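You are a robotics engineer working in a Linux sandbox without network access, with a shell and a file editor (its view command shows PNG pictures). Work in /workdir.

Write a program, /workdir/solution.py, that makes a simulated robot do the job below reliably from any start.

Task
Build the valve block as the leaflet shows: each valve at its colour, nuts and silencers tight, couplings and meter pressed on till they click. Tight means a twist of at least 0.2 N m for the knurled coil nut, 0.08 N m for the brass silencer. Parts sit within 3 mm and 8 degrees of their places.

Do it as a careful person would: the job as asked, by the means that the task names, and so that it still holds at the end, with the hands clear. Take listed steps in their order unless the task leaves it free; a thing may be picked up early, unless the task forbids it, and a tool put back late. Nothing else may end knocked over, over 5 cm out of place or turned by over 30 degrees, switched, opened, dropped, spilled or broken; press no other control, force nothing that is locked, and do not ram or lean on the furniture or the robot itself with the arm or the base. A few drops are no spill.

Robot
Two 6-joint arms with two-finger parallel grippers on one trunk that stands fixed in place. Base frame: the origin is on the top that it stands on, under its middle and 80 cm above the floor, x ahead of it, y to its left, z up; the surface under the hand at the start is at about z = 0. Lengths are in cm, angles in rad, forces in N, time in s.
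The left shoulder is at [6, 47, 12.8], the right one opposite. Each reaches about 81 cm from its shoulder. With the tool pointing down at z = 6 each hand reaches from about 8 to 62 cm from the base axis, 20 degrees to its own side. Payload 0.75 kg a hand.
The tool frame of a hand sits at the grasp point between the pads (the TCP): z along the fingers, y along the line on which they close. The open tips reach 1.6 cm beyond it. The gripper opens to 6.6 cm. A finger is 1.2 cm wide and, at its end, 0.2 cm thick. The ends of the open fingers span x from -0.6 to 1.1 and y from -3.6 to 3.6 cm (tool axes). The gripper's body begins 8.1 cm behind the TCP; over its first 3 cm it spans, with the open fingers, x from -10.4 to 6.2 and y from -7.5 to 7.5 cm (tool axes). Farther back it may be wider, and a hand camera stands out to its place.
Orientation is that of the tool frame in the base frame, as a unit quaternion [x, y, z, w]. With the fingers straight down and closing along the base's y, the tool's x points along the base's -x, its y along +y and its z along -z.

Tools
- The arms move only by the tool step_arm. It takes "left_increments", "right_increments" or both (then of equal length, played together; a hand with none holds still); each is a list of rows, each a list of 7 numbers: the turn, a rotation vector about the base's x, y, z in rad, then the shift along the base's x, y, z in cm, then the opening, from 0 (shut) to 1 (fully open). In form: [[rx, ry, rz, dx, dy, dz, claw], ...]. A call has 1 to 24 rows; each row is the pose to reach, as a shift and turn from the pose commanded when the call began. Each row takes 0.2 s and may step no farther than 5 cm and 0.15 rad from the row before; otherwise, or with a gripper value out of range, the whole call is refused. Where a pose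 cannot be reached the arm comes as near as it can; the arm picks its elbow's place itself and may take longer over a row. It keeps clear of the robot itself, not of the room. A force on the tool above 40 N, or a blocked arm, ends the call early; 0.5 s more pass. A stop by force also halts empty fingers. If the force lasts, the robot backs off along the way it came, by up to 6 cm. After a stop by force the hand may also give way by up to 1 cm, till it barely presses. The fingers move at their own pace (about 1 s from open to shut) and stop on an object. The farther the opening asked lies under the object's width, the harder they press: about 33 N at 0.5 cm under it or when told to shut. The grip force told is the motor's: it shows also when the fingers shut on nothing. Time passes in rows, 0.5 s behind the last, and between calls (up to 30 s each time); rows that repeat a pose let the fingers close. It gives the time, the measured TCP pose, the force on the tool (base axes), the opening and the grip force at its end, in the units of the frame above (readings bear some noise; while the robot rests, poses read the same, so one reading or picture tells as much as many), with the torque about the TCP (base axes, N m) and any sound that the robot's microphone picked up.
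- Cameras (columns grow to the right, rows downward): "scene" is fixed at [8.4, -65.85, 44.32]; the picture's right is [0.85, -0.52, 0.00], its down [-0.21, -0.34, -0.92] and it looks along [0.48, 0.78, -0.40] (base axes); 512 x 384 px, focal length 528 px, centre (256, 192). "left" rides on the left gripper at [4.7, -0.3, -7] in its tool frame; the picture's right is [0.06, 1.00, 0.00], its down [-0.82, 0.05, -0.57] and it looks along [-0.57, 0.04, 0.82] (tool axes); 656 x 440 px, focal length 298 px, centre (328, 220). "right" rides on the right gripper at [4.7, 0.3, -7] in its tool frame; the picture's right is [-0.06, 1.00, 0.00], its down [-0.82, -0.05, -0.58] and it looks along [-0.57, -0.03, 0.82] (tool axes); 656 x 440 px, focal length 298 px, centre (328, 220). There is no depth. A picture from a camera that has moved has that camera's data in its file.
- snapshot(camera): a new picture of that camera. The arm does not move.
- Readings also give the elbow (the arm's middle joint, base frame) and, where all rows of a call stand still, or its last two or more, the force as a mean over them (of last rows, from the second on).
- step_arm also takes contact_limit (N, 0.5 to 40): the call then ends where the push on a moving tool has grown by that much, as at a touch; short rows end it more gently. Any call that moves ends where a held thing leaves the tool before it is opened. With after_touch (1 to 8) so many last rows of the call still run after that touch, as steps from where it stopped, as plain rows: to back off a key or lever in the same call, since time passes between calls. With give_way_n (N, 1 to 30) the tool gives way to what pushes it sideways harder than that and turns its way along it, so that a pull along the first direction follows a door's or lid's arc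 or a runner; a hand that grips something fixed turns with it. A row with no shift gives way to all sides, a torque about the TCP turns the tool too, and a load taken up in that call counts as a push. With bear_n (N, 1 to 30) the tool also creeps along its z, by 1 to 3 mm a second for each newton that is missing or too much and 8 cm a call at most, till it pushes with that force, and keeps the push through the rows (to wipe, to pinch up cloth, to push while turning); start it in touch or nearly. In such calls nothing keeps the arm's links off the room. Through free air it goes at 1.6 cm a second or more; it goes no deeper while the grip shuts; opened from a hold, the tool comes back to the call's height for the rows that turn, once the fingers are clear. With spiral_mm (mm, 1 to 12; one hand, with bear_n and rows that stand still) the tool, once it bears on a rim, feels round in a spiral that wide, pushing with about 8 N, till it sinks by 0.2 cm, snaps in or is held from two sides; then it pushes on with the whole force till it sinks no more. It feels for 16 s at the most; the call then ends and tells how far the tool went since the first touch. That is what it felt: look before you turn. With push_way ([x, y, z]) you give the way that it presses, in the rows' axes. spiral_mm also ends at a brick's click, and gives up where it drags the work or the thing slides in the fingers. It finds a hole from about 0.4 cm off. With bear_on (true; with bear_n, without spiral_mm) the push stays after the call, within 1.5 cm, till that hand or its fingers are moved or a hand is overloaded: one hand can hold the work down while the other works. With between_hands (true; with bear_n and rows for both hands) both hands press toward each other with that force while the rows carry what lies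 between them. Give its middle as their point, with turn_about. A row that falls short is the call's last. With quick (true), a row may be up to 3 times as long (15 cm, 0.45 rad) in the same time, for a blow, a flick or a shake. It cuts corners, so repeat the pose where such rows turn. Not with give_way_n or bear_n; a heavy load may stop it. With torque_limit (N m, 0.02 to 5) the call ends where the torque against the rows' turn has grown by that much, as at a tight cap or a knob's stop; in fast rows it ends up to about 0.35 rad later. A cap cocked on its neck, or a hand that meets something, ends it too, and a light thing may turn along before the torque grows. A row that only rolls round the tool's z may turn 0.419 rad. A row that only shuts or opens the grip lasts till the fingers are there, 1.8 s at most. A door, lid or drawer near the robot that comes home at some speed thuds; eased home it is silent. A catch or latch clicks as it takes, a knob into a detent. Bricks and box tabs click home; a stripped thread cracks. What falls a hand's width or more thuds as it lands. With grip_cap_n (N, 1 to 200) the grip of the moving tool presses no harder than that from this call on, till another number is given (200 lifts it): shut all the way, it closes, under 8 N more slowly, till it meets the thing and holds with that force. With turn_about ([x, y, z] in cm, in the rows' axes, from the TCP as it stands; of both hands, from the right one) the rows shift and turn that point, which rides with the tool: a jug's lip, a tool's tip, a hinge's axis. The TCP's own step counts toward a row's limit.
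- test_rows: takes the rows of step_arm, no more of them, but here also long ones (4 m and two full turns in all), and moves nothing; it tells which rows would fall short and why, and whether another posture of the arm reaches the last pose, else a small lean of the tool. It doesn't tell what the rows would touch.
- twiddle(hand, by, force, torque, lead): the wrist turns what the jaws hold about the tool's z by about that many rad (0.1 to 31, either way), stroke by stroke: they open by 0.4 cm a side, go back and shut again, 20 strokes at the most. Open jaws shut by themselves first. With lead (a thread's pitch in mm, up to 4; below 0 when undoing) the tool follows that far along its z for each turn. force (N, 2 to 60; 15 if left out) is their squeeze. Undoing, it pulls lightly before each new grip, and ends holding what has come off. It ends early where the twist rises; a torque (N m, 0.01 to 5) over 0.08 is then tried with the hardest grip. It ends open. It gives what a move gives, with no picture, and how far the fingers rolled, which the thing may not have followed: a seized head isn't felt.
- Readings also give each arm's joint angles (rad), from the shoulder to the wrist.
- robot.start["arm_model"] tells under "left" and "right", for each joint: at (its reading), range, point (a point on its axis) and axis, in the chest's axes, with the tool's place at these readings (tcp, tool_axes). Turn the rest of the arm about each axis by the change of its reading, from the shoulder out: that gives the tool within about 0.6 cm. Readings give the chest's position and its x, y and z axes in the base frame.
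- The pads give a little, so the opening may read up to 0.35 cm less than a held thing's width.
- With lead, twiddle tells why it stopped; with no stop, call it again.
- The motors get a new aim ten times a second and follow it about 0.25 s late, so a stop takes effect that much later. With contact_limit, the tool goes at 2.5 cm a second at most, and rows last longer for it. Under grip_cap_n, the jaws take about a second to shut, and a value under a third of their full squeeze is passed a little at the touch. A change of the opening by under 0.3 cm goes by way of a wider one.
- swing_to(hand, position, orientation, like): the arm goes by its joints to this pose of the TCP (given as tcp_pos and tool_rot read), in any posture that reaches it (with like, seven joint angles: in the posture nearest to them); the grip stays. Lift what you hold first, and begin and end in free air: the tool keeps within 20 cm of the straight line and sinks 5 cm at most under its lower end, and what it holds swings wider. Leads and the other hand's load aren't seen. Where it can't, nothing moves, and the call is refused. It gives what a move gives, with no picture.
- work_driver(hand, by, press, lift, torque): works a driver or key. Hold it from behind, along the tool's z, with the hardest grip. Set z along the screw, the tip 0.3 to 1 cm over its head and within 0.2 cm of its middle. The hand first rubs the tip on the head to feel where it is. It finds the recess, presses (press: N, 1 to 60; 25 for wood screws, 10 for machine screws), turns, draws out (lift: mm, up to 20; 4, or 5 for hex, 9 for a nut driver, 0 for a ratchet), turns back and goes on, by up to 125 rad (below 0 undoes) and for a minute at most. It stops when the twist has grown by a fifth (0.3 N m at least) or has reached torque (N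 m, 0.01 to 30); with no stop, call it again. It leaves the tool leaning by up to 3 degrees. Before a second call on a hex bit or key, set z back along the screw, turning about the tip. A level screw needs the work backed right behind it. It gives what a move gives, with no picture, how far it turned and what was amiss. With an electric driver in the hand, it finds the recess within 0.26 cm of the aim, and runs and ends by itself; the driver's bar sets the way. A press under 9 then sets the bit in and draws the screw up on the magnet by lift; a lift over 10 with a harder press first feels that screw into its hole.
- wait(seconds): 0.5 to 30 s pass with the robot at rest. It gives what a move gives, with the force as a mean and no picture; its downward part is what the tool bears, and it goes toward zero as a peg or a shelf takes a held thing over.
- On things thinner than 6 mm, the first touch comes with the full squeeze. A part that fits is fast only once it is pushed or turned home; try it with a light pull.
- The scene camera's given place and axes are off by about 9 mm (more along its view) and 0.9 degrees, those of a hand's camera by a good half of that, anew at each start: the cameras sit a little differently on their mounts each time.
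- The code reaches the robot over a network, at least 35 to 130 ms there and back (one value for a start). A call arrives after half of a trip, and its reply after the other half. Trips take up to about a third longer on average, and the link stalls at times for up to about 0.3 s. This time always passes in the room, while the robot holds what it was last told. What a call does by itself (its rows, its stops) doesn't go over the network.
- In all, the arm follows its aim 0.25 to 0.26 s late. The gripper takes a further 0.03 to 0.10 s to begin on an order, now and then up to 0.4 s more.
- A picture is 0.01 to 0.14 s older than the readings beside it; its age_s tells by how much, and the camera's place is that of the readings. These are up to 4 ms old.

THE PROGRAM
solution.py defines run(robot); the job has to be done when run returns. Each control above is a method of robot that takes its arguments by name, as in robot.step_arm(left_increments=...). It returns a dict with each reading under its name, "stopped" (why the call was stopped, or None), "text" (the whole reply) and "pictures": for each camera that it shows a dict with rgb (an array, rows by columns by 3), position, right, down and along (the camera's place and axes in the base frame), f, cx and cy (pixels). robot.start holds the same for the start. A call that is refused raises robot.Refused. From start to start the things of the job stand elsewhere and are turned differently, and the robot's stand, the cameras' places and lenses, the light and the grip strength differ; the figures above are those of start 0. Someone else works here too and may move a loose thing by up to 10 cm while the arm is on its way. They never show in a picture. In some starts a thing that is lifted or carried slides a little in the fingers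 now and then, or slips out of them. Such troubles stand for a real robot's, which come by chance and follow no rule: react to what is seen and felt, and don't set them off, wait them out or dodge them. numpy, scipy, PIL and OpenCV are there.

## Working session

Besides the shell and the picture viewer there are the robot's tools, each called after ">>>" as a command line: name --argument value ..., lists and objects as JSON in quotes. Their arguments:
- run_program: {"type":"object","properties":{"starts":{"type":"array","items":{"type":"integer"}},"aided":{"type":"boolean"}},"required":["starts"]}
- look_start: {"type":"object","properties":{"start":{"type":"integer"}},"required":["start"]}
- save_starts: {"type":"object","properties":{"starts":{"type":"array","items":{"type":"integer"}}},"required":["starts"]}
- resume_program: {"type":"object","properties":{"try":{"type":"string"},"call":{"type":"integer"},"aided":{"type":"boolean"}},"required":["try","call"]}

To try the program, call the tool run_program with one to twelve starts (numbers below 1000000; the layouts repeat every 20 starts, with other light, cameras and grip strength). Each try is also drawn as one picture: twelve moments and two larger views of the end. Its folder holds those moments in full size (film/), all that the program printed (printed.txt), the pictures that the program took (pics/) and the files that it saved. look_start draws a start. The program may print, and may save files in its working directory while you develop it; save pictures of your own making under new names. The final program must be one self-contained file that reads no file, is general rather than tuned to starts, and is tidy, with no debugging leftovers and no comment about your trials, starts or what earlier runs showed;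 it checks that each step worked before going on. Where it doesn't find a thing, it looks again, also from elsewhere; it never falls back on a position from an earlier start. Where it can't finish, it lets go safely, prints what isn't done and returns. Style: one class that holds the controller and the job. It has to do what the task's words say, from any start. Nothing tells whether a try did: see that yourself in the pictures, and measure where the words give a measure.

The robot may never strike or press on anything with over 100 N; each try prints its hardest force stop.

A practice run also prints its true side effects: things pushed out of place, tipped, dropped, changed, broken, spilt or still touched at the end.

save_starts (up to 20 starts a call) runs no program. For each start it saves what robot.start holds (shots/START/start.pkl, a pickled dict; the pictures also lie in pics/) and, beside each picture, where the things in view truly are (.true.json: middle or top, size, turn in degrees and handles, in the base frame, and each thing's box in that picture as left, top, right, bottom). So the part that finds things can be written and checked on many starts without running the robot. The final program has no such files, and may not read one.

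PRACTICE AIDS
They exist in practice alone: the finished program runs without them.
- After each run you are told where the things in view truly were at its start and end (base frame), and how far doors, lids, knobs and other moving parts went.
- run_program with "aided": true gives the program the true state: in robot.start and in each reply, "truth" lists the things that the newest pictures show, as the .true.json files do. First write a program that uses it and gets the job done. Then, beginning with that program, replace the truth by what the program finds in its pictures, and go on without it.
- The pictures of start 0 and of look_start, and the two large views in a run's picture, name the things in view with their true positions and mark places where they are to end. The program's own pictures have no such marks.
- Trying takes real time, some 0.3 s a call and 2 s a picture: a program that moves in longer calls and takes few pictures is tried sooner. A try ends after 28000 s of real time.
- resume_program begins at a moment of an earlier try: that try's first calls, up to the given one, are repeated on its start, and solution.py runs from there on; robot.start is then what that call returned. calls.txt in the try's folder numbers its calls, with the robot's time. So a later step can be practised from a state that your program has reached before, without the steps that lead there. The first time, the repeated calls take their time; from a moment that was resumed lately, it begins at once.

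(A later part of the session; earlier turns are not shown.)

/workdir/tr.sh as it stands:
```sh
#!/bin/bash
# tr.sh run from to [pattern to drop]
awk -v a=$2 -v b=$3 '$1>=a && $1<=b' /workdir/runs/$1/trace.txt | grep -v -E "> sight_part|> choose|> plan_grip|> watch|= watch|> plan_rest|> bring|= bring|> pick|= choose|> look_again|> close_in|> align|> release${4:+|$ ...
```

```bash
cd /workdir; for r in runs/017_* runs/018_*; do echo $r $(grep -c "torque_limit" $r/trace.txt) stops $(grep "torque_limit" $r/trace.txt | grep -c -i "torque [a-z]") left $(grep "torque_limit" $r/trace.txt | grep -c "left the tool"); done; grep -h "torque_limit" runs/017_*/trace.txt | grep "row " | cut -c1-260 | sed -E 's/ +/ /g' | head -12; echo; grep -h "torque_limit" runs/018_*/trace.txt | grep "row " | grep -v "left the" | cut -c1-260 | sed -E 's/ +/ /g'| head -20; diff <(grep -A8 "def roll(" dev/src_v2/f_job.py) <(grep -A8 "def roll(" src/f_job.py)
```

```text
runs/017_start200 10 stops 1 left 0
runs/017_start201 11 stops 1 left 0
runs/017_start202 11 stops 1 left 0
runs/017_start203 11 stops 1 left 0
runs/017_start204 16 stops 5 left 0
runs/017_start205 0 stops 0 left 0
runs/017_start206 18 stops 6 left 0
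runs/017_start210 12 stops 1 left 0
runs/017_start211 7 stops 1 left 0
runs/017_start212 0 stops 0 left 0
runs/017_start213 9 stops 1 left 0
runs/017_start216 7 stops 2 left 0
runs/018_start300 89 stops 6 left 23
runs/018_start302 67 stops 6 left 13
runs/018_start303 55 stops 7 left 18
runs/018_start305 42 stops 4 left 10
runs/018_start306 78 stops 5 left 24
runs/018_start308 80 stops 7 left 18
runs/018_start310 49 stops 4 left 16
runs/018_start311 55 stops 6 left 12
runs/018_start312 41 stops 4 left 14
runs/018_start313 55 stops 3 left 21
runs/018_start315 68 stops 7 left 13
runs/018_start319 53 stops 2 left 15
 204 310.1 step l 24 {'torque_limit': 0.15000000000000002} <-0.17 6.03 7.90 y108 t0.6> F [5.6, -6.3, 3.9] Mz -0.23 w 2.42 q6 2.75/2.75 stopped in row 3 (left hand): the torque grew by the amount asked; the commanded pose is now the measured one 
 259 358.9 step r 24 {'torque_limit': 0.15000000000000002} <0.07 -0.04 7.57 y-143 t0.2> F [-0.4, 0.3, -2.4] Mz -0.15 w 2.42 q6 -2.73/-2.73 stopped in row 3 (right hand): the torque grew by the amount asked; the commanded pose is now the measured one 
 312 436.1 step r 24 {'torque_limit': 0.15000000000000002} <-0.05 -0.10 7.79 y91 t1.0> F [-4.6, -4.2, 0.3] Mz -0.21 w 2.42 q6 -0.63/-0.63 stopped in row 12 (right hand): the torque grew by the amount asked; the commanded pose is now the measured one 
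 281 422.4 step l 24 {'torque_limit': 0.15000000000000002} <-0.29 -5.85 7.72 y14 t0.9> F [-4.4, 6.9, -0.6] Mz -0.17 w 2.46 q6 1.18/1.18 stopped in row 10 (left hand): the torque grew by the amount asked; the commanded pose is now the measured one 
 110 179.9 step r 5 {'torque_limit': 0.084} <0.32 -12.13 2.74 y-117 t0.7> F [2.1, 0.3, 1.2] Mz -0.13 w 1.41 q6 2.78/2.78 stopped in row 5 (right hand): the torque grew by the amount asked; the commanded pose is now the measured one 
 134 204.9 step r 24 {'torque_limit': 0.084} <0.14 -12.00 2.84 y176 t0.1> F [0.1, -0.4, 0.5] Mz -0.1 w 1.41 q6 -2.33/-2.33 stopped in row 4 (right hand): the torque grew by the amount asked; the commanded pose is now the measured one 
 337 480.7 step r 11 {'torque_limit': 0.084} <1.07 -11.83 2.81 y-4 t0.1> F [-1.3, -0.9, 2.4] Mz -0.07 w 1.41 q6 0.82/0.82 stopped in row 3 (right hand): the torque grew by the amount asked; the commanded pose is now the measured one 
 350 497.0 step r 24 {'torque_limit': 0.084} <0.98 -11.72 2.63 y-161 t0.5> F [-2.6, -0.5, -0.4] Mz -0.16 w 1.44 q6 -2.74/-2.74 stopped in row 3 (right hand): the torque grew by the amount asked; the commanded pose is now the measured one 
 368 533.3 step r 24 {'torque_limit': 0.084} <1.14 -11.87 2.83 y81 t1.1> F [2.6, 3.5, 4.9] Mz -0.01 w 1.41 q6 -0.66/-0.66 stopped in row 12 (right hand): the torque grew by the amount asked; the commanded pose is now the measured one 
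 155 233.5 step r 5 {'torque_limit': 0.084} <1.00 -11.92 2.81 y-103 t1.5> F [0.2, 0.4, 1.4] Mz -0.12 w 1.4 q6 2.51/2.51 stopped in row 4 (right hand): the torque grew by the amount asked; the commanded pose is now the measured one 
 169 248.3 step r 24 {'torque_limit': 0.084} <1.13 -11.70 2.72 y-158 t0.4> F [-0.1, 1.2, 2.1] Mz -0.16 w 1.4 q6 -2.82/-2.82 stopped in row 2 (right hand): the torque grew by the amount asked; the commanded pose is now the measured one 
 182 270.3 step r 24 {'torque_limit': 0.084} <0.94 -11.72 2.74 y-159 t0.1> F [-0.6, 0.1, 2.6] Mz -0.16 w 1.44 q6 -2.81/-2.81 stopped in row 2 (right hand): the torque grew by the amount asked; the commanded pose is now the measured one 

 394 518.4 step l 21 {'torque_limit': 0.15000000000000002} <-0.04 6.09 8.35 y23 t1.3> F [-3.2, 4.4, -0.3] Mz -0.02 w 2.44 q6 1.26/1.26 stopped in row 8 (left hand): the torque grew by the amount asked; the commanded pose is now the measured one 
 424 574.4 step l 24 {'torque_limit': 0.15000000000000002} <-0.08 6.12 7.82 y95 t0.3> F [-0.3, 1.2, 0.4] Mz -0.04 w 2.44 q6 2.52/2.52 stopped in row 4 (left hand): the torque grew by the amount asked; the commanded pose is now the measured one 
 528 725.2 step l 19 {'torque_limit': 0.15000000000000002} <0.42 6.67 7.83 y-72 t0.9> F [-4.3, 4.3, 0.1] Mz -0.23 w 2.11 q6 -0.54/-0.54 stopped in row 8 (left hand): the torque grew by the amount asked; the commanded pose is now the measured one 
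 828 1125.4 step l 20 {'torque_limit': 0.15000000000000002} <0.15 0.24 7.96 y48 t1.2> F [1.3, -1.8, 1.9] Mz -0.04 w 2.48 q6 1.59/1.59 stopped in row 6 (left hand): the torque grew by the amount asked; the commanded pose is now the measured one 
 842 1145.8 step l 24 {'torque_limit': 0.15000000000000002} <0.06 0.12 7.83 y47 t2.1> F [3.6, -4.7, 3.2] Mz -0.03 w 2.44 q6 1.55/1.55 stopped in row 9 (left hand): the torque grew by the amount asked; the commanded pose is now the measured one 
1367 1862.0 step r 24 {'torque_limit': 0.084} <0.59 -11.91 3.04 y124 t1.4> F [1.4, 0.8, 1.6] Mz -0.21 w 1.37 q6 -0.93/-0.93 stopped in row 12 (right hand): the torque grew by the amount asked; the commanded pose is now the measured one 
 591 769.9 step l 24 {'torque_limit': 0.15000000000000002} <0.01 6.01 7.81 y81 t0.8> F [-8.4, 12.2, -4.7] Mz -0.05 w 2.45 q6 2.47/2.47 stopped in row 4 (left hand): the torque grew by the amount asked; the commanded pose is now the measured one 
 658 862.6 step l 21 {'torque_limit': 0.15000000000000002} <0.00 6.01 7.49 y-11 t0.1> F [-0.9, 2.6, 0.3] Mz -0.22 w 2.42 q6 0.79/0.79 stopped in row 4 (left hand): the torque grew by the amount asked; the commanded pose is now the measured one 
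 763 1014.7 step r 24 {'torque_limit': 0.15000000000000002} <-0.07 -6.19 7.97 y58 t1.3> F [0.5, 3.3, 2.7] Mz -0.28 w 2.31 q6 -0.12/-0.12 stopped in row 16 (right hand): the torque grew by the amount asked; the commanded pose is now the measured one 
 995 1345.0 step r 10 {'torque_limit': 0.15000000000000002} <-0.67 0.46 7.95 y-28 t0.9> F [-2.3, -0.6, -2.0] Mz -0.58 w 2.13 q6 1.59/1.59 stopped in row 5 (right hand): the torque grew by the amount asked; the commanded pose is now the measured one 
1215 1680.0 step r 24 {'torque_limit': 0.084} <0.72 -11.39 2.90 y136 t0.8> F [0.9, 1.3, 1.3] Mz -0.21 w 1.4 q6 -1.33/-1.33 stopped in row 10 (right hand): the torque grew by the amount asked; the commanded pose is now the measured one 
1382 1918.6 step r 10 {'torque_limit': 0.084} <-4.10 -11.74 3.00 y-37 t0.4> F [-2.3, -2.8, -0.1] Mz -0.16 w 1.36 q6 1.83/1.83 stopped in row 5 (right hand): the torque grew by the amount asked; the commanded pose is now the measured one 
 369 510.4 step l 21 {'torque_limit': 0.15000000000000002} <0.29 6.14 8.11 y45 t1.8> F [-3.2, 1.9, 0.1] Mz 0.0 w 2.44 q6 1.59/1.59 stopped in row 7 (left hand): the torque grew by the amount asked; the commanded pose is now the measured one 
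 607 882.8 step l 21 {'torque_limit': 0.15000000000000002} <-0.01 -5.91 8.36 y57 t1.4> F [-3.4, 5.7, 0.5] Mz 0.0 w 2.44 q6 1.75/1.75 stopped in row 6 (left hand): the torque grew by the amount asked; the commanded pose is now the measured one 
 660 972.0 step l 24 {'torque_limit': 0.15000000000000002} <-0.47 -6.63 7.80 y80 t1.3> F [-6.5, 9.5, -3.2] Mz -0.16 w 2.21 q6 2.19/2.19 stopped in row 5 (left hand): the torque grew by the amount asked; the commanded pose is now the measured one 
 724 1072.7 step l 20 {'torque_limit': 0.15000000000000002} <-0.08 0.05 8.37 y42 t1.1> F [-3.8, 4.5, -2.5] Mz 0.0 w 2.44 q6 1.31/1.31 stopped in row 8 (left hand): the torque grew by the amount asked; the commanded pose is now the measured one 
 741 1105.1 step l 21 {'torque_limit': 0.15000000000000002} <-0.10 0.10 8.08 y23 t2.2> F [-3.5, 3.7, 0.0] Mz -0.03 w 2.44 q6 0.96/0.96 stopped in row 9 (left hand): the torque grew by the amount asked; the commanded pose is now the measured one 
 745 1112.9 step l 13 {'torque_limit': 0.15000000000000002} <-0.05 0.16 8.08 y-53 t3.1> F [-0.4, -0.3, -0.6] Mz -0.05 w 2.44 q6 -0.37/-0.37 stopped in row 6 (left hand): the torque grew by the amount asked; the commanded pose is now the measured one 
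 896 1345.4 step l 24 {'torque_limit': 0.15000000000000002} <-1.14 -0.81 7.84 y81 t1.6> F [8.1, -9.9, 7.3] Mz -0.34 w 2.01 q6 1.92/1.92 stopped in row 7 (left hand): the torque grew by the amount asked; the commanded pose is now the measured one 
 562 781.8 step r 20 {'torque_limit': 0.15000000000000002} <0.12 -6.01 7.94 y139 t2.6> F [1.1, 0.7, 0.4] Mz -0.07 w 2.43 q6 -1.12/-1.12 stopped in row 8 (right hand): the torque grew by the amount asked; the commanded pose is now the measured one 
2,4c2,5
<         """Rolls the last joint alone, by pace rad a row; tells whether it got there."""
<         shares = [*np.linspace(0, 1, int(abs(by) / pace) + 2)[1:], *[1] * still]
<         return self.play(hand, [hand.aim - np.eye(6)[5] * hand.side * by * share for share in shares], **options)
---
>         """Lets the arm go slack and rolls the last joint alone, by pace rad a row; tells whether it got there."""
>         start = hand.aim - hand.slack * (np.arange(6) < 5)
>         shares = [*np.linspace(0, 1, int(abs(by) / pace) + 2), *[1] * still]
>         return self.play(hand, [start - np.eye(6)[5] * hand.side * by * share for share in shares], **options)
9d9
<         """A picture of the hand's camera, taken at rest."""
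```

```bash
cd /workdir; for r in 200 201 202 203 210 213; do echo $r; grep -h "torque_limit" runs/017_start$r/trace.txt | sed -E 's/ +/ /g; s/\{[^}]*\}//; s/; the comm.*//' | tail -4| cut -c1-170; done; sed -n 1,3p runs/018_start303/calls.txt | cut -c1-300; grep -E "^ *(406|407|413) " runs/018_start303/calls.txt | cut -c1-900
```

```text
200
 193 290.5 step l 5  <-0.15 6.01 7.75 y147 t0.9> F [-2.4, 1.2, -0.5] Mz 0.0 w 2.48 q6 -2.85/-2.85 
 198 301.6 step l 24  <-0.04 6.04 7.79 y-157 t1.2> F [4.3, -6.1, 1.8] Mz 0.01 w 2.48 q6 -1.87/-1.87 
 199 303.2 step l 5  <-0.08 5.97 7.77 y148 t0.8> F [1.8, -4.6, 1.0] Mz 0.13 w 2.43 q6 -2.84/-2.85 
 204 310.1 step l 24  <-0.17 6.03 7.90 y108 t0.6> F [5.6, -6.3, 3.9] Mz -0.23 w 2.42 q6 2.75/2.75 stopped in row 3 (left hand): the torque grew by the amount asked
201
 239 334.8 step r 9  <-0.07 -0.14 7.81 y-102 t0.8> F [-0.1, -1.1, -3.9] Mz 0.05 w 2.45 q6 2.84/2.85 
 249 348.7 step r 24  <-0.09 -0.12 8.04 y-46 t0.8> F [-2.8, -6.0, -4.5] Mz 0.04 w 2.47 q6 1.86/1.87 
 250 350.2 step r 5  <-0.11 -0.15 8.03 y-101 t0.5> F [-9.3, -16.5, -8.3] Mz 0.14 w 2.47 q6 2.83/2.85 
 259 358.9 step r 24  <0.07 -0.04 7.57 y-143 t0.2> F [-0.4, 0.3, -2.4] Mz -0.15 w 2.42 q6 -2.73/-2.73 stopped in row 3 (right hand): the torque grew by the amount asked
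202
 290 407.9 step r 5  <-0.16 -0.15 8.06 y-109 t0.6> F [4.5, 6.1, 0.6] Mz 0.02 w 2.48 q6 2.85/2.85 
 299 421.2 step r 24  <-0.08 -0.21 7.71 y-52 t0.8> F [3.3, 4.5, 8.9] Mz 0.03 w 2.48 q6 1.86/1.87 
 300 422.9 step r 5  <-0.13 -0.15 7.71 y-109 t0.4> F [-0.3, -1.8, 1.5] Mz 0.07 w 2.48 q6 2.85/2.85 
 312 436.1 step r 24  <-0.05 -0.10 7.79 y91 t1.0> F [-4.6, -4.2, 0.3] Mz -0.21 w 2.42 q6 -0.63/-0.63 stopped in row 12 (right hand): the torque grew by the amount asked
203
 263 395.5 step l 5  <-0.45 -5.86 8.03 y143 t0.8> F [-6.1, 7.1, -5.0] Mz 0.1 w 2.43 q6 -2.84/-2.85 
 271 409.4 step l 24  <-0.07 -5.96 7.59 y-160 t1.2> F [-6.8, 7.9, 0.5] Mz 0.06 w 2.43 q6 -1.86/-1.87 
 272 411.0 step l 5  <-0.15 -6.11 7.55 y144 t0.8> F [2.6, -4.5, 3.2] Mz 0.04 w 2.43 q6 -2.84/-2.85 
 281 422.4 step l 24  <-0.29 -5.85 7.72 y14 t0.9> F [-4.4, 6.9, -0.6] Mz -0.17 w 2.46 q6 1.18/1.18 stopped in row 10 (left hand): the torque grew by the amount asked
210
 270 395.1 step r 5  <-0.01 -6.05 7.88 y-116 t0.8> F [2.0, 2.9, 0.8] Mz 0.05 w 2.48 q6 2.82/2.85 
 279 408.5 step r 24  <-0.11 -6.04 7.68 y-60 t1.1> F [-3.0, -3.8, -0.5] Mz 0.08 w 2.48 q6 1.85/1.87 
 280 410.2 step r 5  <-0.11 -6.05 7.65 y-115 t0.6> F [2.1, 0.8, 1.1] Mz 0.04 w 2.48 q6 2.81/2.85 
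 288 421.3 step r 24  <-0.05 -5.99 7.93 y74 t1.0> F [0.6, 1.7, 1.2] Mz -0.21 w 2.42 q6 -0.49/-0.49 stopped in row 13 (right hand): the torque grew by the amount asked
213
 217 356.6 step l 20  <0.33 5.97 8.01 y137 t0.9> F [-2.9, 4.8, -0.3] Mz 0.09 w 2.39 q6 -2.83/-2.85 ['stops so far: 1, the hardest at 44 N']
 222 369.9 step l 24  <0.29 6.17 7.82 y-166 t1.2> F [-1.9, 4.3, 0.1] Mz 0.03 w 2.41 q6 -1.85/-1.87 ['stops so far: 1, the hardest at 44 N']
 223 371.6 step l 5  <0.23 6.02 7.81 y137 t0.8> F [-3.0, 4.1, -1.3] Mz 0.07 w 2.41 q6 -2.83/-2.85 ['stops so far: 1, the hardest at 44 N']
 228 381.0 step l 24  <-0.02 6.09 7.81 y-9 t0.2> F [-1.0, 1.9, 0.2] Mz -0.21 w 2.41 q6 0.91/0.91 stopped in row 11 (left hand): the torque grew by the amount asked
1 2.0 s step_arm
2 3.9 s step_arm
3 4.1 s snapshot
406 587.8 s step_arm
407 589.7 s step_arm
413 600.9 s step_arm
```

```bash
cd /workdir; for r in runs/017_* runs/018_*; do awk -v r=${r##*start} '/> tighten/{on=1; s=r" "$1" need "$NF" prev["last"]:"; next} on&&/ step /{for(i=1;i<=NF;i++){if($i=="Mz")mz=$(i+1); if($i=="w")w=$(i+1); if($i=="q6")q=$(i+1)}; s=s" "mz"("w")"} on&&/= tighten|! tighten/{print s, $NF; on=0} / step /{for(i=1;i<=NF;i++){if($i=="Mz")last=$(i+1)}}' $r/trace.txt; done | cut -c1-170 | head -90
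```

```text
200 204 need 0.20 prev[-0.23]: 0.24(2.42) 0.24(2.42) 0.29(2.43) 0.36(2.43) True
201 259 need 0.20 prev[-0.15]: 0.13(2.42) 0.15(2.42) 0.21(2.41) 0.25(2.41) 0.24(2.42) 0.27(2.42) 0.36(2.43) True
202 312 need 0.20 prev[-0.21]: 0.19(2.42) 0.22(2.42) 0.31(2.42) True
203 281 need 0.20 prev[-0.17]: 0.26(2.46) 0.26(2.46) 0.31(2.48) True
204 110 need 0.08 prev[-0.13]: 0.09(1.41) 0.07(1.41) 0.06(1.44) False
204 134 need 0.08 prev[-0.1]: 0.07(1.41) 0.11(1.41) 0.05(1.41) 0.06(1.41) False
204 337 need 0.08 prev[-0.07]: 0.16(1.41) False
204 350 need 0.08 prev[-0.16]: 0.09(1.44) 0.1(1.44) 0.07(1.44) 0.12(1.44) 0.02(1.44) 0.03(1.44) False
204 368 need 0.08 prev[-0.01]: 0.06(1.41) 0.11(1.41) 0.05(1.41) 0.09(1.41) 0.12(1.41) 0.15(1.41) 0.06(1.41) 0.05(1.41) True
206 155 need 0.08 prev[-0.12]: 0.17(1.4) False
206 169 need 0.08 prev[-0.16]: 0.16(1.4) False
206 182 need 0.08 prev[-0.16]: 0.16(1.44) False
206 194 need 0.08 prev[-0.15]: 0.2(1.44) False
206 205 need 0.08 prev[-0.15]: 0.22(1.44) False
206 217 need 0.08 prev[-0.11]: 0.15(1.44) 0.17(1.44) True
210 288 need 0.20 prev[-0.21]: 0.22(2.42) 0.33(2.44) True
211 237 need 0.08 prev[-0.16]: 0.09(1.43) 0.2(1.41) True
213 228 need 0.20 prev[-0.21]: 0.17(2.41) 0.17(2.41) 0.33(2.41) True
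216 246 need 0.08 prev[-0.16]: 0.17(1.41) False
216 258 need 0.08 prev[-0.16]: 0.1(1.41) 0.16(1.41) True
300 394 need 0.20 prev[-0.02]: 0.05(2.44) 0.03(2.44) False
300 424 need 0.20 prev[-0.04]: 0.05(2.44) 0.08(2.44) 0.08(2.44) 0.06(2.44) 0.04(2.44) False
300 528 need 0.20 prev[-0.23]: 0.52(2.11) 0.09(1.89) True
300 828 need 0.20 prev[-0.04]: 0.02(2.48) 0.06(2.48) False
300 842 need 0.20 prev[-0.03]: 0.06(2.44) 0.07(2.44) 0.01(2.44) 0.06(2.44) False
300 1367 need 0.08 prev[-0.21]: 0.12(1.37) 0.19(1.37) True
302 591 need 0.20 prev[-0.05]: 0.03(2.45) 0.03(2.45) False
302 658 need 0.20 prev[-0.22]: 0.27(2.42) 0.37(2.42) True
302 763 need 0.20 prev[-0.28]: 0.43(2.31) 0.26(2.2) True
302 995 need 0.20 prev[-0.58]: 0.21(2.13) 0.3(2.06) 0.05(1.89) 0.08(1.75) 0.15(1.65) fingers')
302 1215 need 0.08 prev[-0.21]: 0.16(1.4) 0.21(1.4) True
302 1382 need 0.08 prev[-0.16]: 0.18(1.36) 0.11(1.36) 0.23(1.36) True
303 369 need 0.20 prev[0.0]: 0.08(2.44) 0.06(2.44) 0.06(2.44) False
303 607 need 0.20 prev[0.0]: 0.02(2.44) 0.04(2.44) False
303 660 need 0.20 prev[-0.16]: 0.35(2.21) 0.36(2.18) True
303 724 need 0.20 prev[0.0]: 0.05(2.44) 0.05(2.44) False
303 741 need 0.20 prev[-0.03]: 0.08(2.44) 0.05(2.44) 0.0(2.44) False
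303 745 need 0.20 prev[-0.05]: -0.01(2.44) -0.02(2.44) False
303 896 need 0.20 prev[-0.34]: 0.02(1.88) 0.05(1.75) False
305 562 need 0.20 prev[-0.07]: 0.03(2.43) 0.04(2.43) False
305 581 need 0.20 prev[-0.03]: 0.05(2.46) 0.06(2.43) False
305 606 need 0.20 prev[-0.38]: 0.07(2.16) 0.12(2.07) 0.44(2.07) True
305 740 need 0.20 prev[-0.04]: 0.07(2.43) 0.08(2.43) 0.05(2.43) 0.02(2.43) False
306 803 need 0.20 prev[-0.19]: 0.15(2.43) 0.37(2.42) 0.2(2.36) True
306 866 need 0.20 prev[-0.07]: 0.02(2.43) 0.06(2.43) False
306 878 need 0.20 prev[-0.04]: 0.02(2.43) 0.06(2.43) False
306 881 need 0.20 prev[-0.07]: 0.04(2.43) 0.02(2.43) False
306 1155 need 0.08 prev[-0.07]: 0.0(1.56) 0.09(1.56) 0.03(1.56) -0.02(1.56) False
308 417 need 0.20 prev[-0.03]: 0.08(2.43) 0.06(2.43) 0.02(2.43) False
308 739 need 0.20 prev[-0.18]: 0.31(1.65) -0.05(1.26) fingers')
308 757 need 0.20 prev[-0.31]: 0.39(2.31) -0.05(2.16) 0.16(2.1) 0.41(2.07) True
308 897 need 0.20 prev[-0.38]: 0.02(1.71) 0.33(1.65) -0.02(1.35) fingers')
308 958 need 0.20 prev[-0.31]: 0.07(1.68) 0.19(1.62) -0.06(1.29) fingers')
308 1245 need 0.08 prev[-0.06]: 0.15(1.41) 0.14(1.41) 0.2(1.41) True
308 1333 need 0.08 prev[-0.03]: 0.01(1.41) 0.01(1.41) False
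310 590 need 0.20 prev[0.02]: 0.11(1.74) -0.01(0.0) fingers')
310 673 need 0.20 prev[0.02]: 0.05(1.77) 0.31(1.68) fingers')
310 1297 need 0.08 prev[-0.22]: 0.16(1.41) 0.14(1.41) True
310 1364 need 0.08 prev[-0.2]: 0.18(1.41) 0.21(1.41) True
311 588 need 0.20 prev[-0.12]: 0.13(2.45) 0.16(2.45) 0.17(2.45) 0.22(2.45) 0.26(2.45) 0.25(2.48) 0.03(2.45) 0.11(2.41) False
311 819 need 0.20 prev[-0.04]: 0.21(2.27) 0.06(2.2) 0.14(2.12) 0.19(2.09) 0.14(1.84) 0.09(1.73) 0.2(1.66) fingers')
311 868 need 0.20 prev[-0.05]: 0.29(2.48) 0.2(2.48) 0.15(2.48) 0.13(2.48) 0.15(2.45) 0.32(2.45) 0.3(2.45) True
311 979 need 0.20 prev[-0.01]: 0.0(1.62) fingers')
311 1032 need 0.20 prev[-0.14]: 0.28(2.45) 0.2(2.48) 0.24(2.48) 0.2(2.48) 0.11(2.48) 0.19(2.45) 0.28(2.45) 0.31(2.45) True
311 1214 need 0.08 prev[-0.2]: 0.2(1.4) 0.18(1.4) True
312 447 need 0.20 prev[-0.06]: 0.0(2.45) 0.01(2.45) False
312 550 need 0.20 prev[-0.17]: 0.28(2.35) 0.18(2.3) 0.18(2.25) 0.22(2.2) 0.63(2.2) True
312 747 need 0.08 prev[-0.09]: -0.01(1.4) 0.0(1.4) False
312 940 need 0.08 prev[-0.12]: 0.03(1.4) 0.06(1.4) False
313 538 need 0.20 prev[-0.15]: 0.19(2.46) 0.05(2.44) 0.14(2.39) 0.2(2.37) 0.07(2.35) False
313 604 need 0.20 prev[-0.29]: 0.1(1.77) 0.05(1.68) -0.07(1.43) fingers')
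313 1058 need 0.20 prev[-0.14]: 0.22(2.46) 0.17(2.46) 0.19(2.44) 0.17(2.39) 0.16(2.37) 0.21(2.32) False
315 388 need 0.20 prev[-0.03]: 0.0(2.5) 0.03(2.5) False
315 726 need 0.20 prev[-0.27]: 0.33(2.42) 0.38(2.42) True
315 836 need 0.20 prev[-0.06]: 0.05(2.5) 0.03(2.5) False
315 893 need 0.20 prev[-0.01]: 0.01(2.42) 0.01(2.42) False
315 1239 need 0.08 prev[-0.19]: 0.16(1.36) 0.19(1.33) True
319 663 need 0.20 prev[-0.07]: 0.04(2.47) -0.01(2.47) False
319 984 need 0.20 prev[-0.28]: 0.26(2.36) 0.42(2.4) True
```

```bash
cd /workdir; grep -l twiddle runs/*/calls.txt; grep -h -i -B1 -A3 twiddle runs/*/printed.txt | cut -c1-330 | head -50; ls dev
```

```text
runs/011_start29/calls.txt
  File "/workdir/dev/x.py", line 85, in tw
    p0=s.tool(h); s.call(h,'twiddle',hand=h.name,**k); s.state(h,str(k)); d=twist(p0,s.tool(h)); print('   moved',d[:3]/DEG,d[3:]); h.aim=h.angles
                  ~~~~~~^^^^^^^^^^^^^^^^^^^^^^^^^^^^^
TypeError: ValveBlockJob.call() got multiple values for argument 'hand'
__pycache__
all.py
ba.py
basic.py
h.py
helpers.py
kin0.py
src_old
src_v1
src_v2
src_v3
survey.pkl
vis0.py
wrap.py
x.py
```

```bash
cd /workdir; ls runs | tr '\n' ' '; for r in runs/01[1-4]*; do echo; echo $r; awk '{print $4}' $r/calls.txt | sort | uniq -c | tr '\n' ' '; done; tail -3 runs/011_start29/calls.txt; tail -25 runs/011_start29/printed.txt | cut -c1-250
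```

```text
002_start2 003_start0 004_start0 005_start0 006_start0 007_start100 007_start101 007_start102 007_start103 007_start104 007_start105 007_start106 007_start107 007_start108 007_start109 007_start110 007_start111 008_start0 008_start103 009_start0 010_start9 011_start29 011_start9 012_start29 012_start9 013_start29 014_start29 015_start122 015_start123 015_start124 015_start126 015_start128 015_start130 015_start131 015_start132 015_start133 015_start135 015_start136 015_start139 016_start0 017_start200 017_start201 017_start202 017_start203 017_start204 017_start205 017_start206 017_start210 017_start211 017_start212 017_start213 017_start216 018_start300 018_start302 018_start303 018_start305 018_start306 018_start308 018_start310 018_start311 018_start312 018_start313 018_start315 018_start319 
runs/011_start29
     70 snapshot     136 step_arm       5 twiddle 
runs/011_start9
     24 snapshot      35 step_arm 
runs/012_start29
     61 snapshot     101 step_arm 
runs/012_start9
     66 snapshot     101 step_arm 
runs/013_start29
     91 snapshot     149 step_arm 
runs/014_start29
     96 snapshot     160 step_arm 209 450.3 s step_arm
210 453.1 s step_arm
211 453.2 s snapshot
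  settle [-0.04 -0.14  0.28] [ 0.01 -0.04  0.29] [0.03 0.   0.08]
 at score 0.35 [ 0.07 -0.01 -0.02] in hand [-0.11  0.03  2.48]
shut t 264.1 F [4.5, 6.0, -0.3] M [0.25, -0.07, -0.03] w 1.55 27.9 lag [ 1.58  4.    1.85 -0.52 -2.89  1.29]  
up t 267.1 F [-0.4, 0.5, -5.0] M [0.08, -0.19, 0.03] w 1.55 28.0 lag [ 1.72  1.78  4.74 -0.55 -2.75  1.24]  
 held score 0.18 [-0.6  -0.59  6.94] [-0.03  0.01  2.5 ]
  settle [-0.18 -0.15 -0.42] [-0.12 -0.1   0.25]
 held score 0.59 [-0.6  -0.59  6.94] [0.05 0.04 2.43]
  part at [ -3.99 -11.69   0.94] rot [ 0.25 -0.25  0.52] block True drift [ 0.06 -0.   -0.1 ]
  settle [-0.1  -0.1   0.27] [-0.09 -0.13  0.28] [0.04 0.04 0.39] [0.09 0.05 0.39]
 held score 0.63 [-0.6  -0.59  6.94] [-0.    0.04  2.48]
  part at [ -4.13 -11.85   0.75] rot [ 0.28 -0.21  0.01] block True drift [ 0.01  0.01 -0.02]
{'bear_n': 4} t 276.6 F [-1.1, 0.9, 14.4] M [-0.35, 0.23, -0.02] w 1.55 28.4 lag [ 1.28  3.39  3.21 -0.53 -4.04  0.88]  
   moved [ 0.06  0.07 -0.46]
 held score 0.62 [-0.6  -0.59  6.94] [-0.02  0.01  2.59]
  part at [ -4.05 -11.79   0.21] rot [ 0.58 -0.27 -0.14] block True drift [-0.01  0.02  0.01]
{'by': 31, 'force': 15, 'lead': 1.25, 'torque': 0.12} t 343.2 F [-1.6, -3.6, 0.3] M [0.07, -0.08, 0.05] w 6.61 0.0 lag [ -0.82   1.27  -0.85   0.77  -0.25 122.23]  ['fingers rolled: 4.049', 'strokes: 4']
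   moved [  -2.39   -1.48 -123.33] [ 0.48  0.24 -0.52]
tool [ -3.54 -11.5    2.28] -116.5728805125497
{'by': 31, 'force': 15, 'lead': 1.25, 'torque': 0.12} t 414.9 F [-4.1, -3.4, 2.2] M [0.12, 0.0, 0.02] w 6.59 0.1 lag [ 0.55  1.45 -0.67  0.01 -0.41 -4.24]  ['fingers rolled: 1.065', 'strokes: 2']
   moved [-0.26  0.35  4.79] [-0.21  0.44 -0.74]
tool [ -3.66 -10.95   1.55] -111.80415882402835
{'by': 31, 'force': 15, 'lead': 1.25, 'torque': 0.12} t 448.9 F [-1.3, -1.8, -0.5] M [0.19, -0.02, 0.05] w 1.55 14.1 lag [ -0.01   0.36  -0.68   0.33   0.48 -21.71] the arm has no room for the strokes ['fingers rolled: 1.065', 'strokes: 3']
   moved [ 0.68  0.74 21.57] [-0.08  0.11  0.05]
tool [ -3.73 -10.73   1.6 ] -90.30313628297931
open t 450.3 F [-1.8, -4.1, -1.7] M [0.19, -0.08, 0.02] w 3.04 0.3 lag [-0.13 -0.09  0.18  0.06  0.41  0.07]  
```

```bash
cd /workdir; ./tr.sh 018_start306 25 175 "note|step" | cut -c1-170 | head -90
```

```text
 36 38.6 > park right
 47 55.3 = calibrate (view3, view5, view7, view9, view11, view13, ..22) [2.8s]
 47 55.3 > take_stock (view3, view5, view7, view9, view11, view13, ..22)
 47 55.3 = sight_part {pose=<12.06 26.05 -1.44 y-1 t0.9> score=0.92 count=63.00 level=-1.50 merit=0.92} 
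 47 55.3 = sight_part {pose=<12.08 13.05 -1.48 y-0 t0.5> score=0.92 count=64.00 level=-1.50 merit=0.92} 
 47 55.3 = sight_part {pose=<12.07 19.55 -1.47 y0 t0.2> score=0.92 count=62.00 level=-1.50 merit=0.92} 
 47 55.3 = sight_part {pose=<-2.76 19.79 -2.17 y41 t0.8> score=0.93 count=75.70 level=-2.20 merit=0.93} 
 47 55.3 = sight_part {pose=<-0.81 29.35 -2.19 y178 t0.2> score=0.92 count=74.00 level=-2.20 merit=0.92} 
 47 55.3 = sight_part {pose=<8.80 31.50 -2.80 y63 t10.3> score=0.87 count=89.50 level=-3.10 merit=0.87} 
 47 55.3 = sight_part {pose=<14.06 -14.75 -2.15 y-7 t3.0> score=0.86 count=59.90 level=-2.20 merit=0.83} 
 47 55.3 = sight_part {pose=<4.69 21.25 -2.19 y4 t0.8> score=0.38 count=88.10 level=-2.20 merit=0.16} 
 47 55.3 = sight_part {pose=<-9.23 -28.78 -2.20 y5 t0.3> score=0.88 count=56.50 level=-2.20 merit=0.66} 
 47 55.3 = sight_part {pose=<19.84 18.33 -3.06 y-2 t3.9> score=0.88 count=47.20 level=-3.10 merit=0.74} 
 47 55.3 = sight_part {pose=<16.46 -22.71 -3.10 y0 t0.4> score=0.30 count=54.40 level=-3.10 merit=0.18} 
 47 55.3 = sight_part {pose=<-23.41 -45.05 -4.50 y-0 t0.8> score=0.31 count=21.70 level=-4.50 merit=0.10} 
 47 55.3 = sight_part {pose=<17.40 -28.33 -3.09 y1 t0.6> score=0.38 count=45.60 level=-3.10 merit=0.23} 
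 47 55.3 = sight_part {pose=<19.70 -12.68 -3.08 y-2 t2.9> score=0.40 count=50.50 level=-3.10 merit=0.23} 
 47 55.3 = sight_part {pose=<12.03 16.46 -1.49 y-1 t2.5> score=0.42 count=61.60 level=-1.50 merit=0.07} 
 47 55.3 = sight_part {pose=<12.02 22.67 -1.50 y1 t0.6> score=0.47 count=60.30 level=-1.50 merit=0.09} 
 47 55.3 = sight_part {pose=<10.59 16.38 -2.12 y0 t5.9> score=0.36 count=63.90 level=-2.20 merit=0.16} 
 47 55.3 = sight_part {pose=<16.73 -23.04 -3.02 y3 t7.6> score=0.87 count=44.50 level=-3.10 merit=0.81} 
 47 55.3 = sight_part {pose=<19.84 -12.86 -3.08 y2 t2.8> score=0.81 count=40.50 level=-3.10 merit=0.72} 
 47 55.3 = sight_part {pose=<17.32 -28.77 -3.08 y-1 t1.9> score=0.80 count=34.50 level=-3.10 merit=0.69} 
 47 55.3 = sight_part {pose=<14.96 -14.60 -2.18 y-4 t2.5> score=0.47 count=50.00 level=-2.20 merit=0.17} 
 47 55.3 = sight_part {pose=<-8.24 -31.94 -3.08 y4 t2.0> score=0.39 count=39.00 level=-3.10 merit=0.11} 
 47 55.3 = sight_part {pose=<21.10 18.18 -3.05 y5 t6.0> score=0.51 count=38.50 level=-3.10 merit=0.26} 
 47 55.3 = sight_part {pose=<3.63 21.07 -2.20 y2 t0.8> score=0.34 count=75.00 level=-2.20 merit=0.08} 
 47 55.3 = sight_part {pose=<-21.74 -37.79 -4.50 y0 t0.2> score=0.20 count=19.50 level=-4.50 merit=0.04} 
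 47 55.3 = sight_part {pose=<13.20 16.04 -2.18 y-2 t2.3> score=0.40 count=47.50 level=-2.20 merit=0.11} 
 47 55.3 = sight_part {pose=<12.64 22.43 -1.47 y-0 t3.5> score=0.50 count=48.00 level=-1.50 merit=0.12} 
 47 55.3 = sight_part {pose=<10.75 16.28 -1.47 y2 t2.8> score=0.38 count=55.50 level=-1.50 merit=0.06} 
 47 55.3 = sight_part {pose=<11.28 23.21 -2.18 y1 t1.7> score=0.41 count=51.50 level=-2.20 merit=0.06} 
 47 55.3 = sight_part {pose=<7.85 -12.52 -2.18 y3 t2.0> score=0.85 count=38.40 level=-2.20 merit=0.85} 
 47 55.3 = sight_part {pose=<5.04 -27.16 -2.19 y-0 t1.2> score=0.82 count=27.00 level=-2.20 merit=0.82} 
 47 55.3 = sight_part {pose=<2.53 -18.06 -2.19 y1 t1.0> score=0.82 count=28.00 level=-2.20 merit=0.82} 
 47 55.3 = sight_part {pose=<-1.86 20.55 -2.18 y1 t2.1> score=0.40 count=47.00 level=-2.20 merit=0.07} 
 47 55.3 = sight_part {pose=<-5.53 46.00 -4.49 y-0 t0.9> score=0.21 count=31.60 level=-4.50 merit=0.04} 
 47 55.3 = sight_part {pose=<-2.38 21.39 -2.20 y-1 t0.8> score=0.33 count=31.00 level=-2.20 merit=0.07} 
 47 55.3 = sight_part {pose=<-3.12 45.29 -4.50 y1 t0.6> score=0.27 count=29.60 level=-4.50 merit=0.06} 
 47 55.3 = sight_part {pose=<6.41 45.75 -4.49 y0 t1.3> score=0.24 count=36.20 level=-4.50 merit=0.05} 
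 47 55.3 = sight_part {pose=<-3.54 17.98 -2.19 y0 t0.7> score=0.31 count=42.40 level=-2.20 merit=0.08} 
 47 55.3 = sight_part {pose=<-0.75 45.30 -4.49 y-0 t1.2> score=0.24 count=28.80 level=-4.50 merit=0.05} 
 47 55.3 = sight_part {pose=<-4.69 19.53 -2.19 y-2 t1.1> score=0.24 count=32.80 level=-2.20 merit=0.05} 
 47 55.3 = sight_part {pose=<-3.25 -28.21 -2.18 y-7 t1.9> score=0.63 count=42.60 level=-2.20 merit=0.63} 
 47 55.3 = sight_part {pose=<-2.41 -19.49 -2.18 y-4 t2.5> score=0.70 count=38.60 level=-2.20 merit=0.70} 
 47 55.3 = sight_part {pose=<10.14 -44.13 -3.10 y-1 t0.1> score=0.11 count=49.30 level=-3.10 merit=0.02} 
 47 55.3 = sight_part {pose=<3.84 21.04 -2.19 y3 t0.6> score=0.76 count=197.00 level=-2.20 merit=0.76} 
 47 55.3 = sight_part {pose=<14.44 -14.68 -3.09 y-2 t0.4> score=0.37 count=127.00 level=-3.10 merit=0.27} 
 47 55.3 = sight_part {pose=<-26.65 32.83 -4.49 y-1 t0.6> score=0.15 count=47.50 level=-4.50 merit=0.05} 
 47 55.3 = sight_part {pose=<-8.42 -30.08 -2.16 y-1 t3.1> score=0.19 count=54.00 level=-2.20 merit=0.08} 
 47 55.3 = sight_part {pose=<-22.25 -42.19 -4.48 y-0 t2.1> score=0.22 count=44.50 level=-4.50 merit=0.07} 
 47 55.3 = sight_part {pose=<19.10 18.04 -3.04 y-0 t5.0> score=0.28 count=100.00 level=-3.10 merit=0.18} 
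 47 55.3 = sight_part {pose=<16.63 -22.73 -3.07 y3 t2.3> score=0.22 count=117.00 level=-3.10 merit=0.10} 
 47 55.3 = sight_part {pose=<31.05 -6.56 -3.09 y-1 t0.8> score=0.20 count=74.50 level=-3.10 merit=0.08} 
 47 55.3 = sight_part {pose=<16.61 -28.08 -3.09 y-1 t1.9> score=0.25 count=94.00 level=-3.10 merit=0.12} 
 47 55.3 stock blue valve <-2.75 19.78 -2.20 y41 t0.0> 0.93 -2.2
 47 55.3 stock gasket <12.06 26.06 -1.50 y-1 t0.0> 0.92 -1.5
 47 55.3 stock red valve <-0.81 29.35 -2.20 y178 t0.0> 0.92 -2.2
 47 55.3 stock gasket <12.07 19.55 -1.50 y0 t0.0> 0.92 -1.5
 47 55.3 stock gasket <12.08 13.05 -1.50 y-0 t0.0> 0.92 -1.5
 47 55.3 stock yellow valve <8.80 31.50 -2.80 y63 t10.3> 0.87 -3.1
 47 55.3 stock coupling <7.81 -12.55 -2.20 y3 t0.0> 0.85 -2.2
 47 55.3 stock coil <14.00 -14.75 -2.20 y-7 t0.0> 0.83 -2.2
 47 55.3 stock coupling <5.01 -27.16 -2.20 y-0 t0.0> 0.82 -2.2
 47 55.3 stock coupling <2.51 -18.05 -2.20 y1 t0.0> 0.82 -2.2
 47 55.3 stock nut <16.73 -23.04 -3.02 y3 t7.6> 0.81 -3.1
 47 55.3 stock meter <3.84 21.06 -2.20 y-0 t0.0> 0.76 -2.2
 47 55.3 stock coil <19.75 18.33 -3.10 y-2 t0.0> 0.74 -3.1
 47 55.3 stock nut <19.86 -12.83 -3.10 y2 t0.0> 0.72 -3.1
 47 55.3 stock silencer <-2.47 -19.52 -2.20 y-4 t0.0> 0.70 -2.2
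 47 55.3 stock nut <17.30 -28.75 -3.10 y-1 t0.0> 0.69 -3.1
 47 55.3 stock coil <-9.23 -28.79 -2.20 y5 t0.0> 0.66 -2.2
 47 55.3 stock silencer <-3.30 -28.20 -2.20 y-7 t0.0> 0.63 -2.2
 47 55.3 > fill gasket@(0, 6.0, 0)
 47 55.3 CHECKPOINT c0 47
 47 55.3 = plan_grip {cost=4.44 hand=left grip=<-0.06 0.00 1.44 y0 t20.0> direct=False width=3.20 opening=5.20} 
 49 65.6 = sight_part {pose=<11.71 13.05 -1.45 y-0 t1.8> score=0.92 count=113.00 level=-1.50 merit=0.92} 
 49 65.6 = plan_grip {cost=4.42 hand=left grip=<-0.06 0.00 1.44 y0 t20.0> direct=False width=3.20 opening=5.20} 
 56 72.3 = close_in {kind=gasket pose=<0.56 0.00 1.32 y0 t20.0> width=3.09} 
 57 74.1 = pick (left, False) 
 57 74.1 > put_down left gasket@(0, 6.0, 0)
 57 74.1 ! plan_rest Setback('there is no free spot for it')
 57 74.1 ! put_down Setback('there is no free spot for it')
 57 74.1 ! bring Setback('there is no free spot for it')
 57 74.1 PRINT gasket: there is no free spot for it
 57 74.1 > let_go gasket@(0, 6.0, 0) False
 57 74.1 > put_down left gasket@(0, 6.0, 0)
 57 74.1 ! plan_rest Setback('there is no free spot for it')
 57 74.1 ! put_down Setback('there is no free spot for it')
 59 77.8 > search gasket
```

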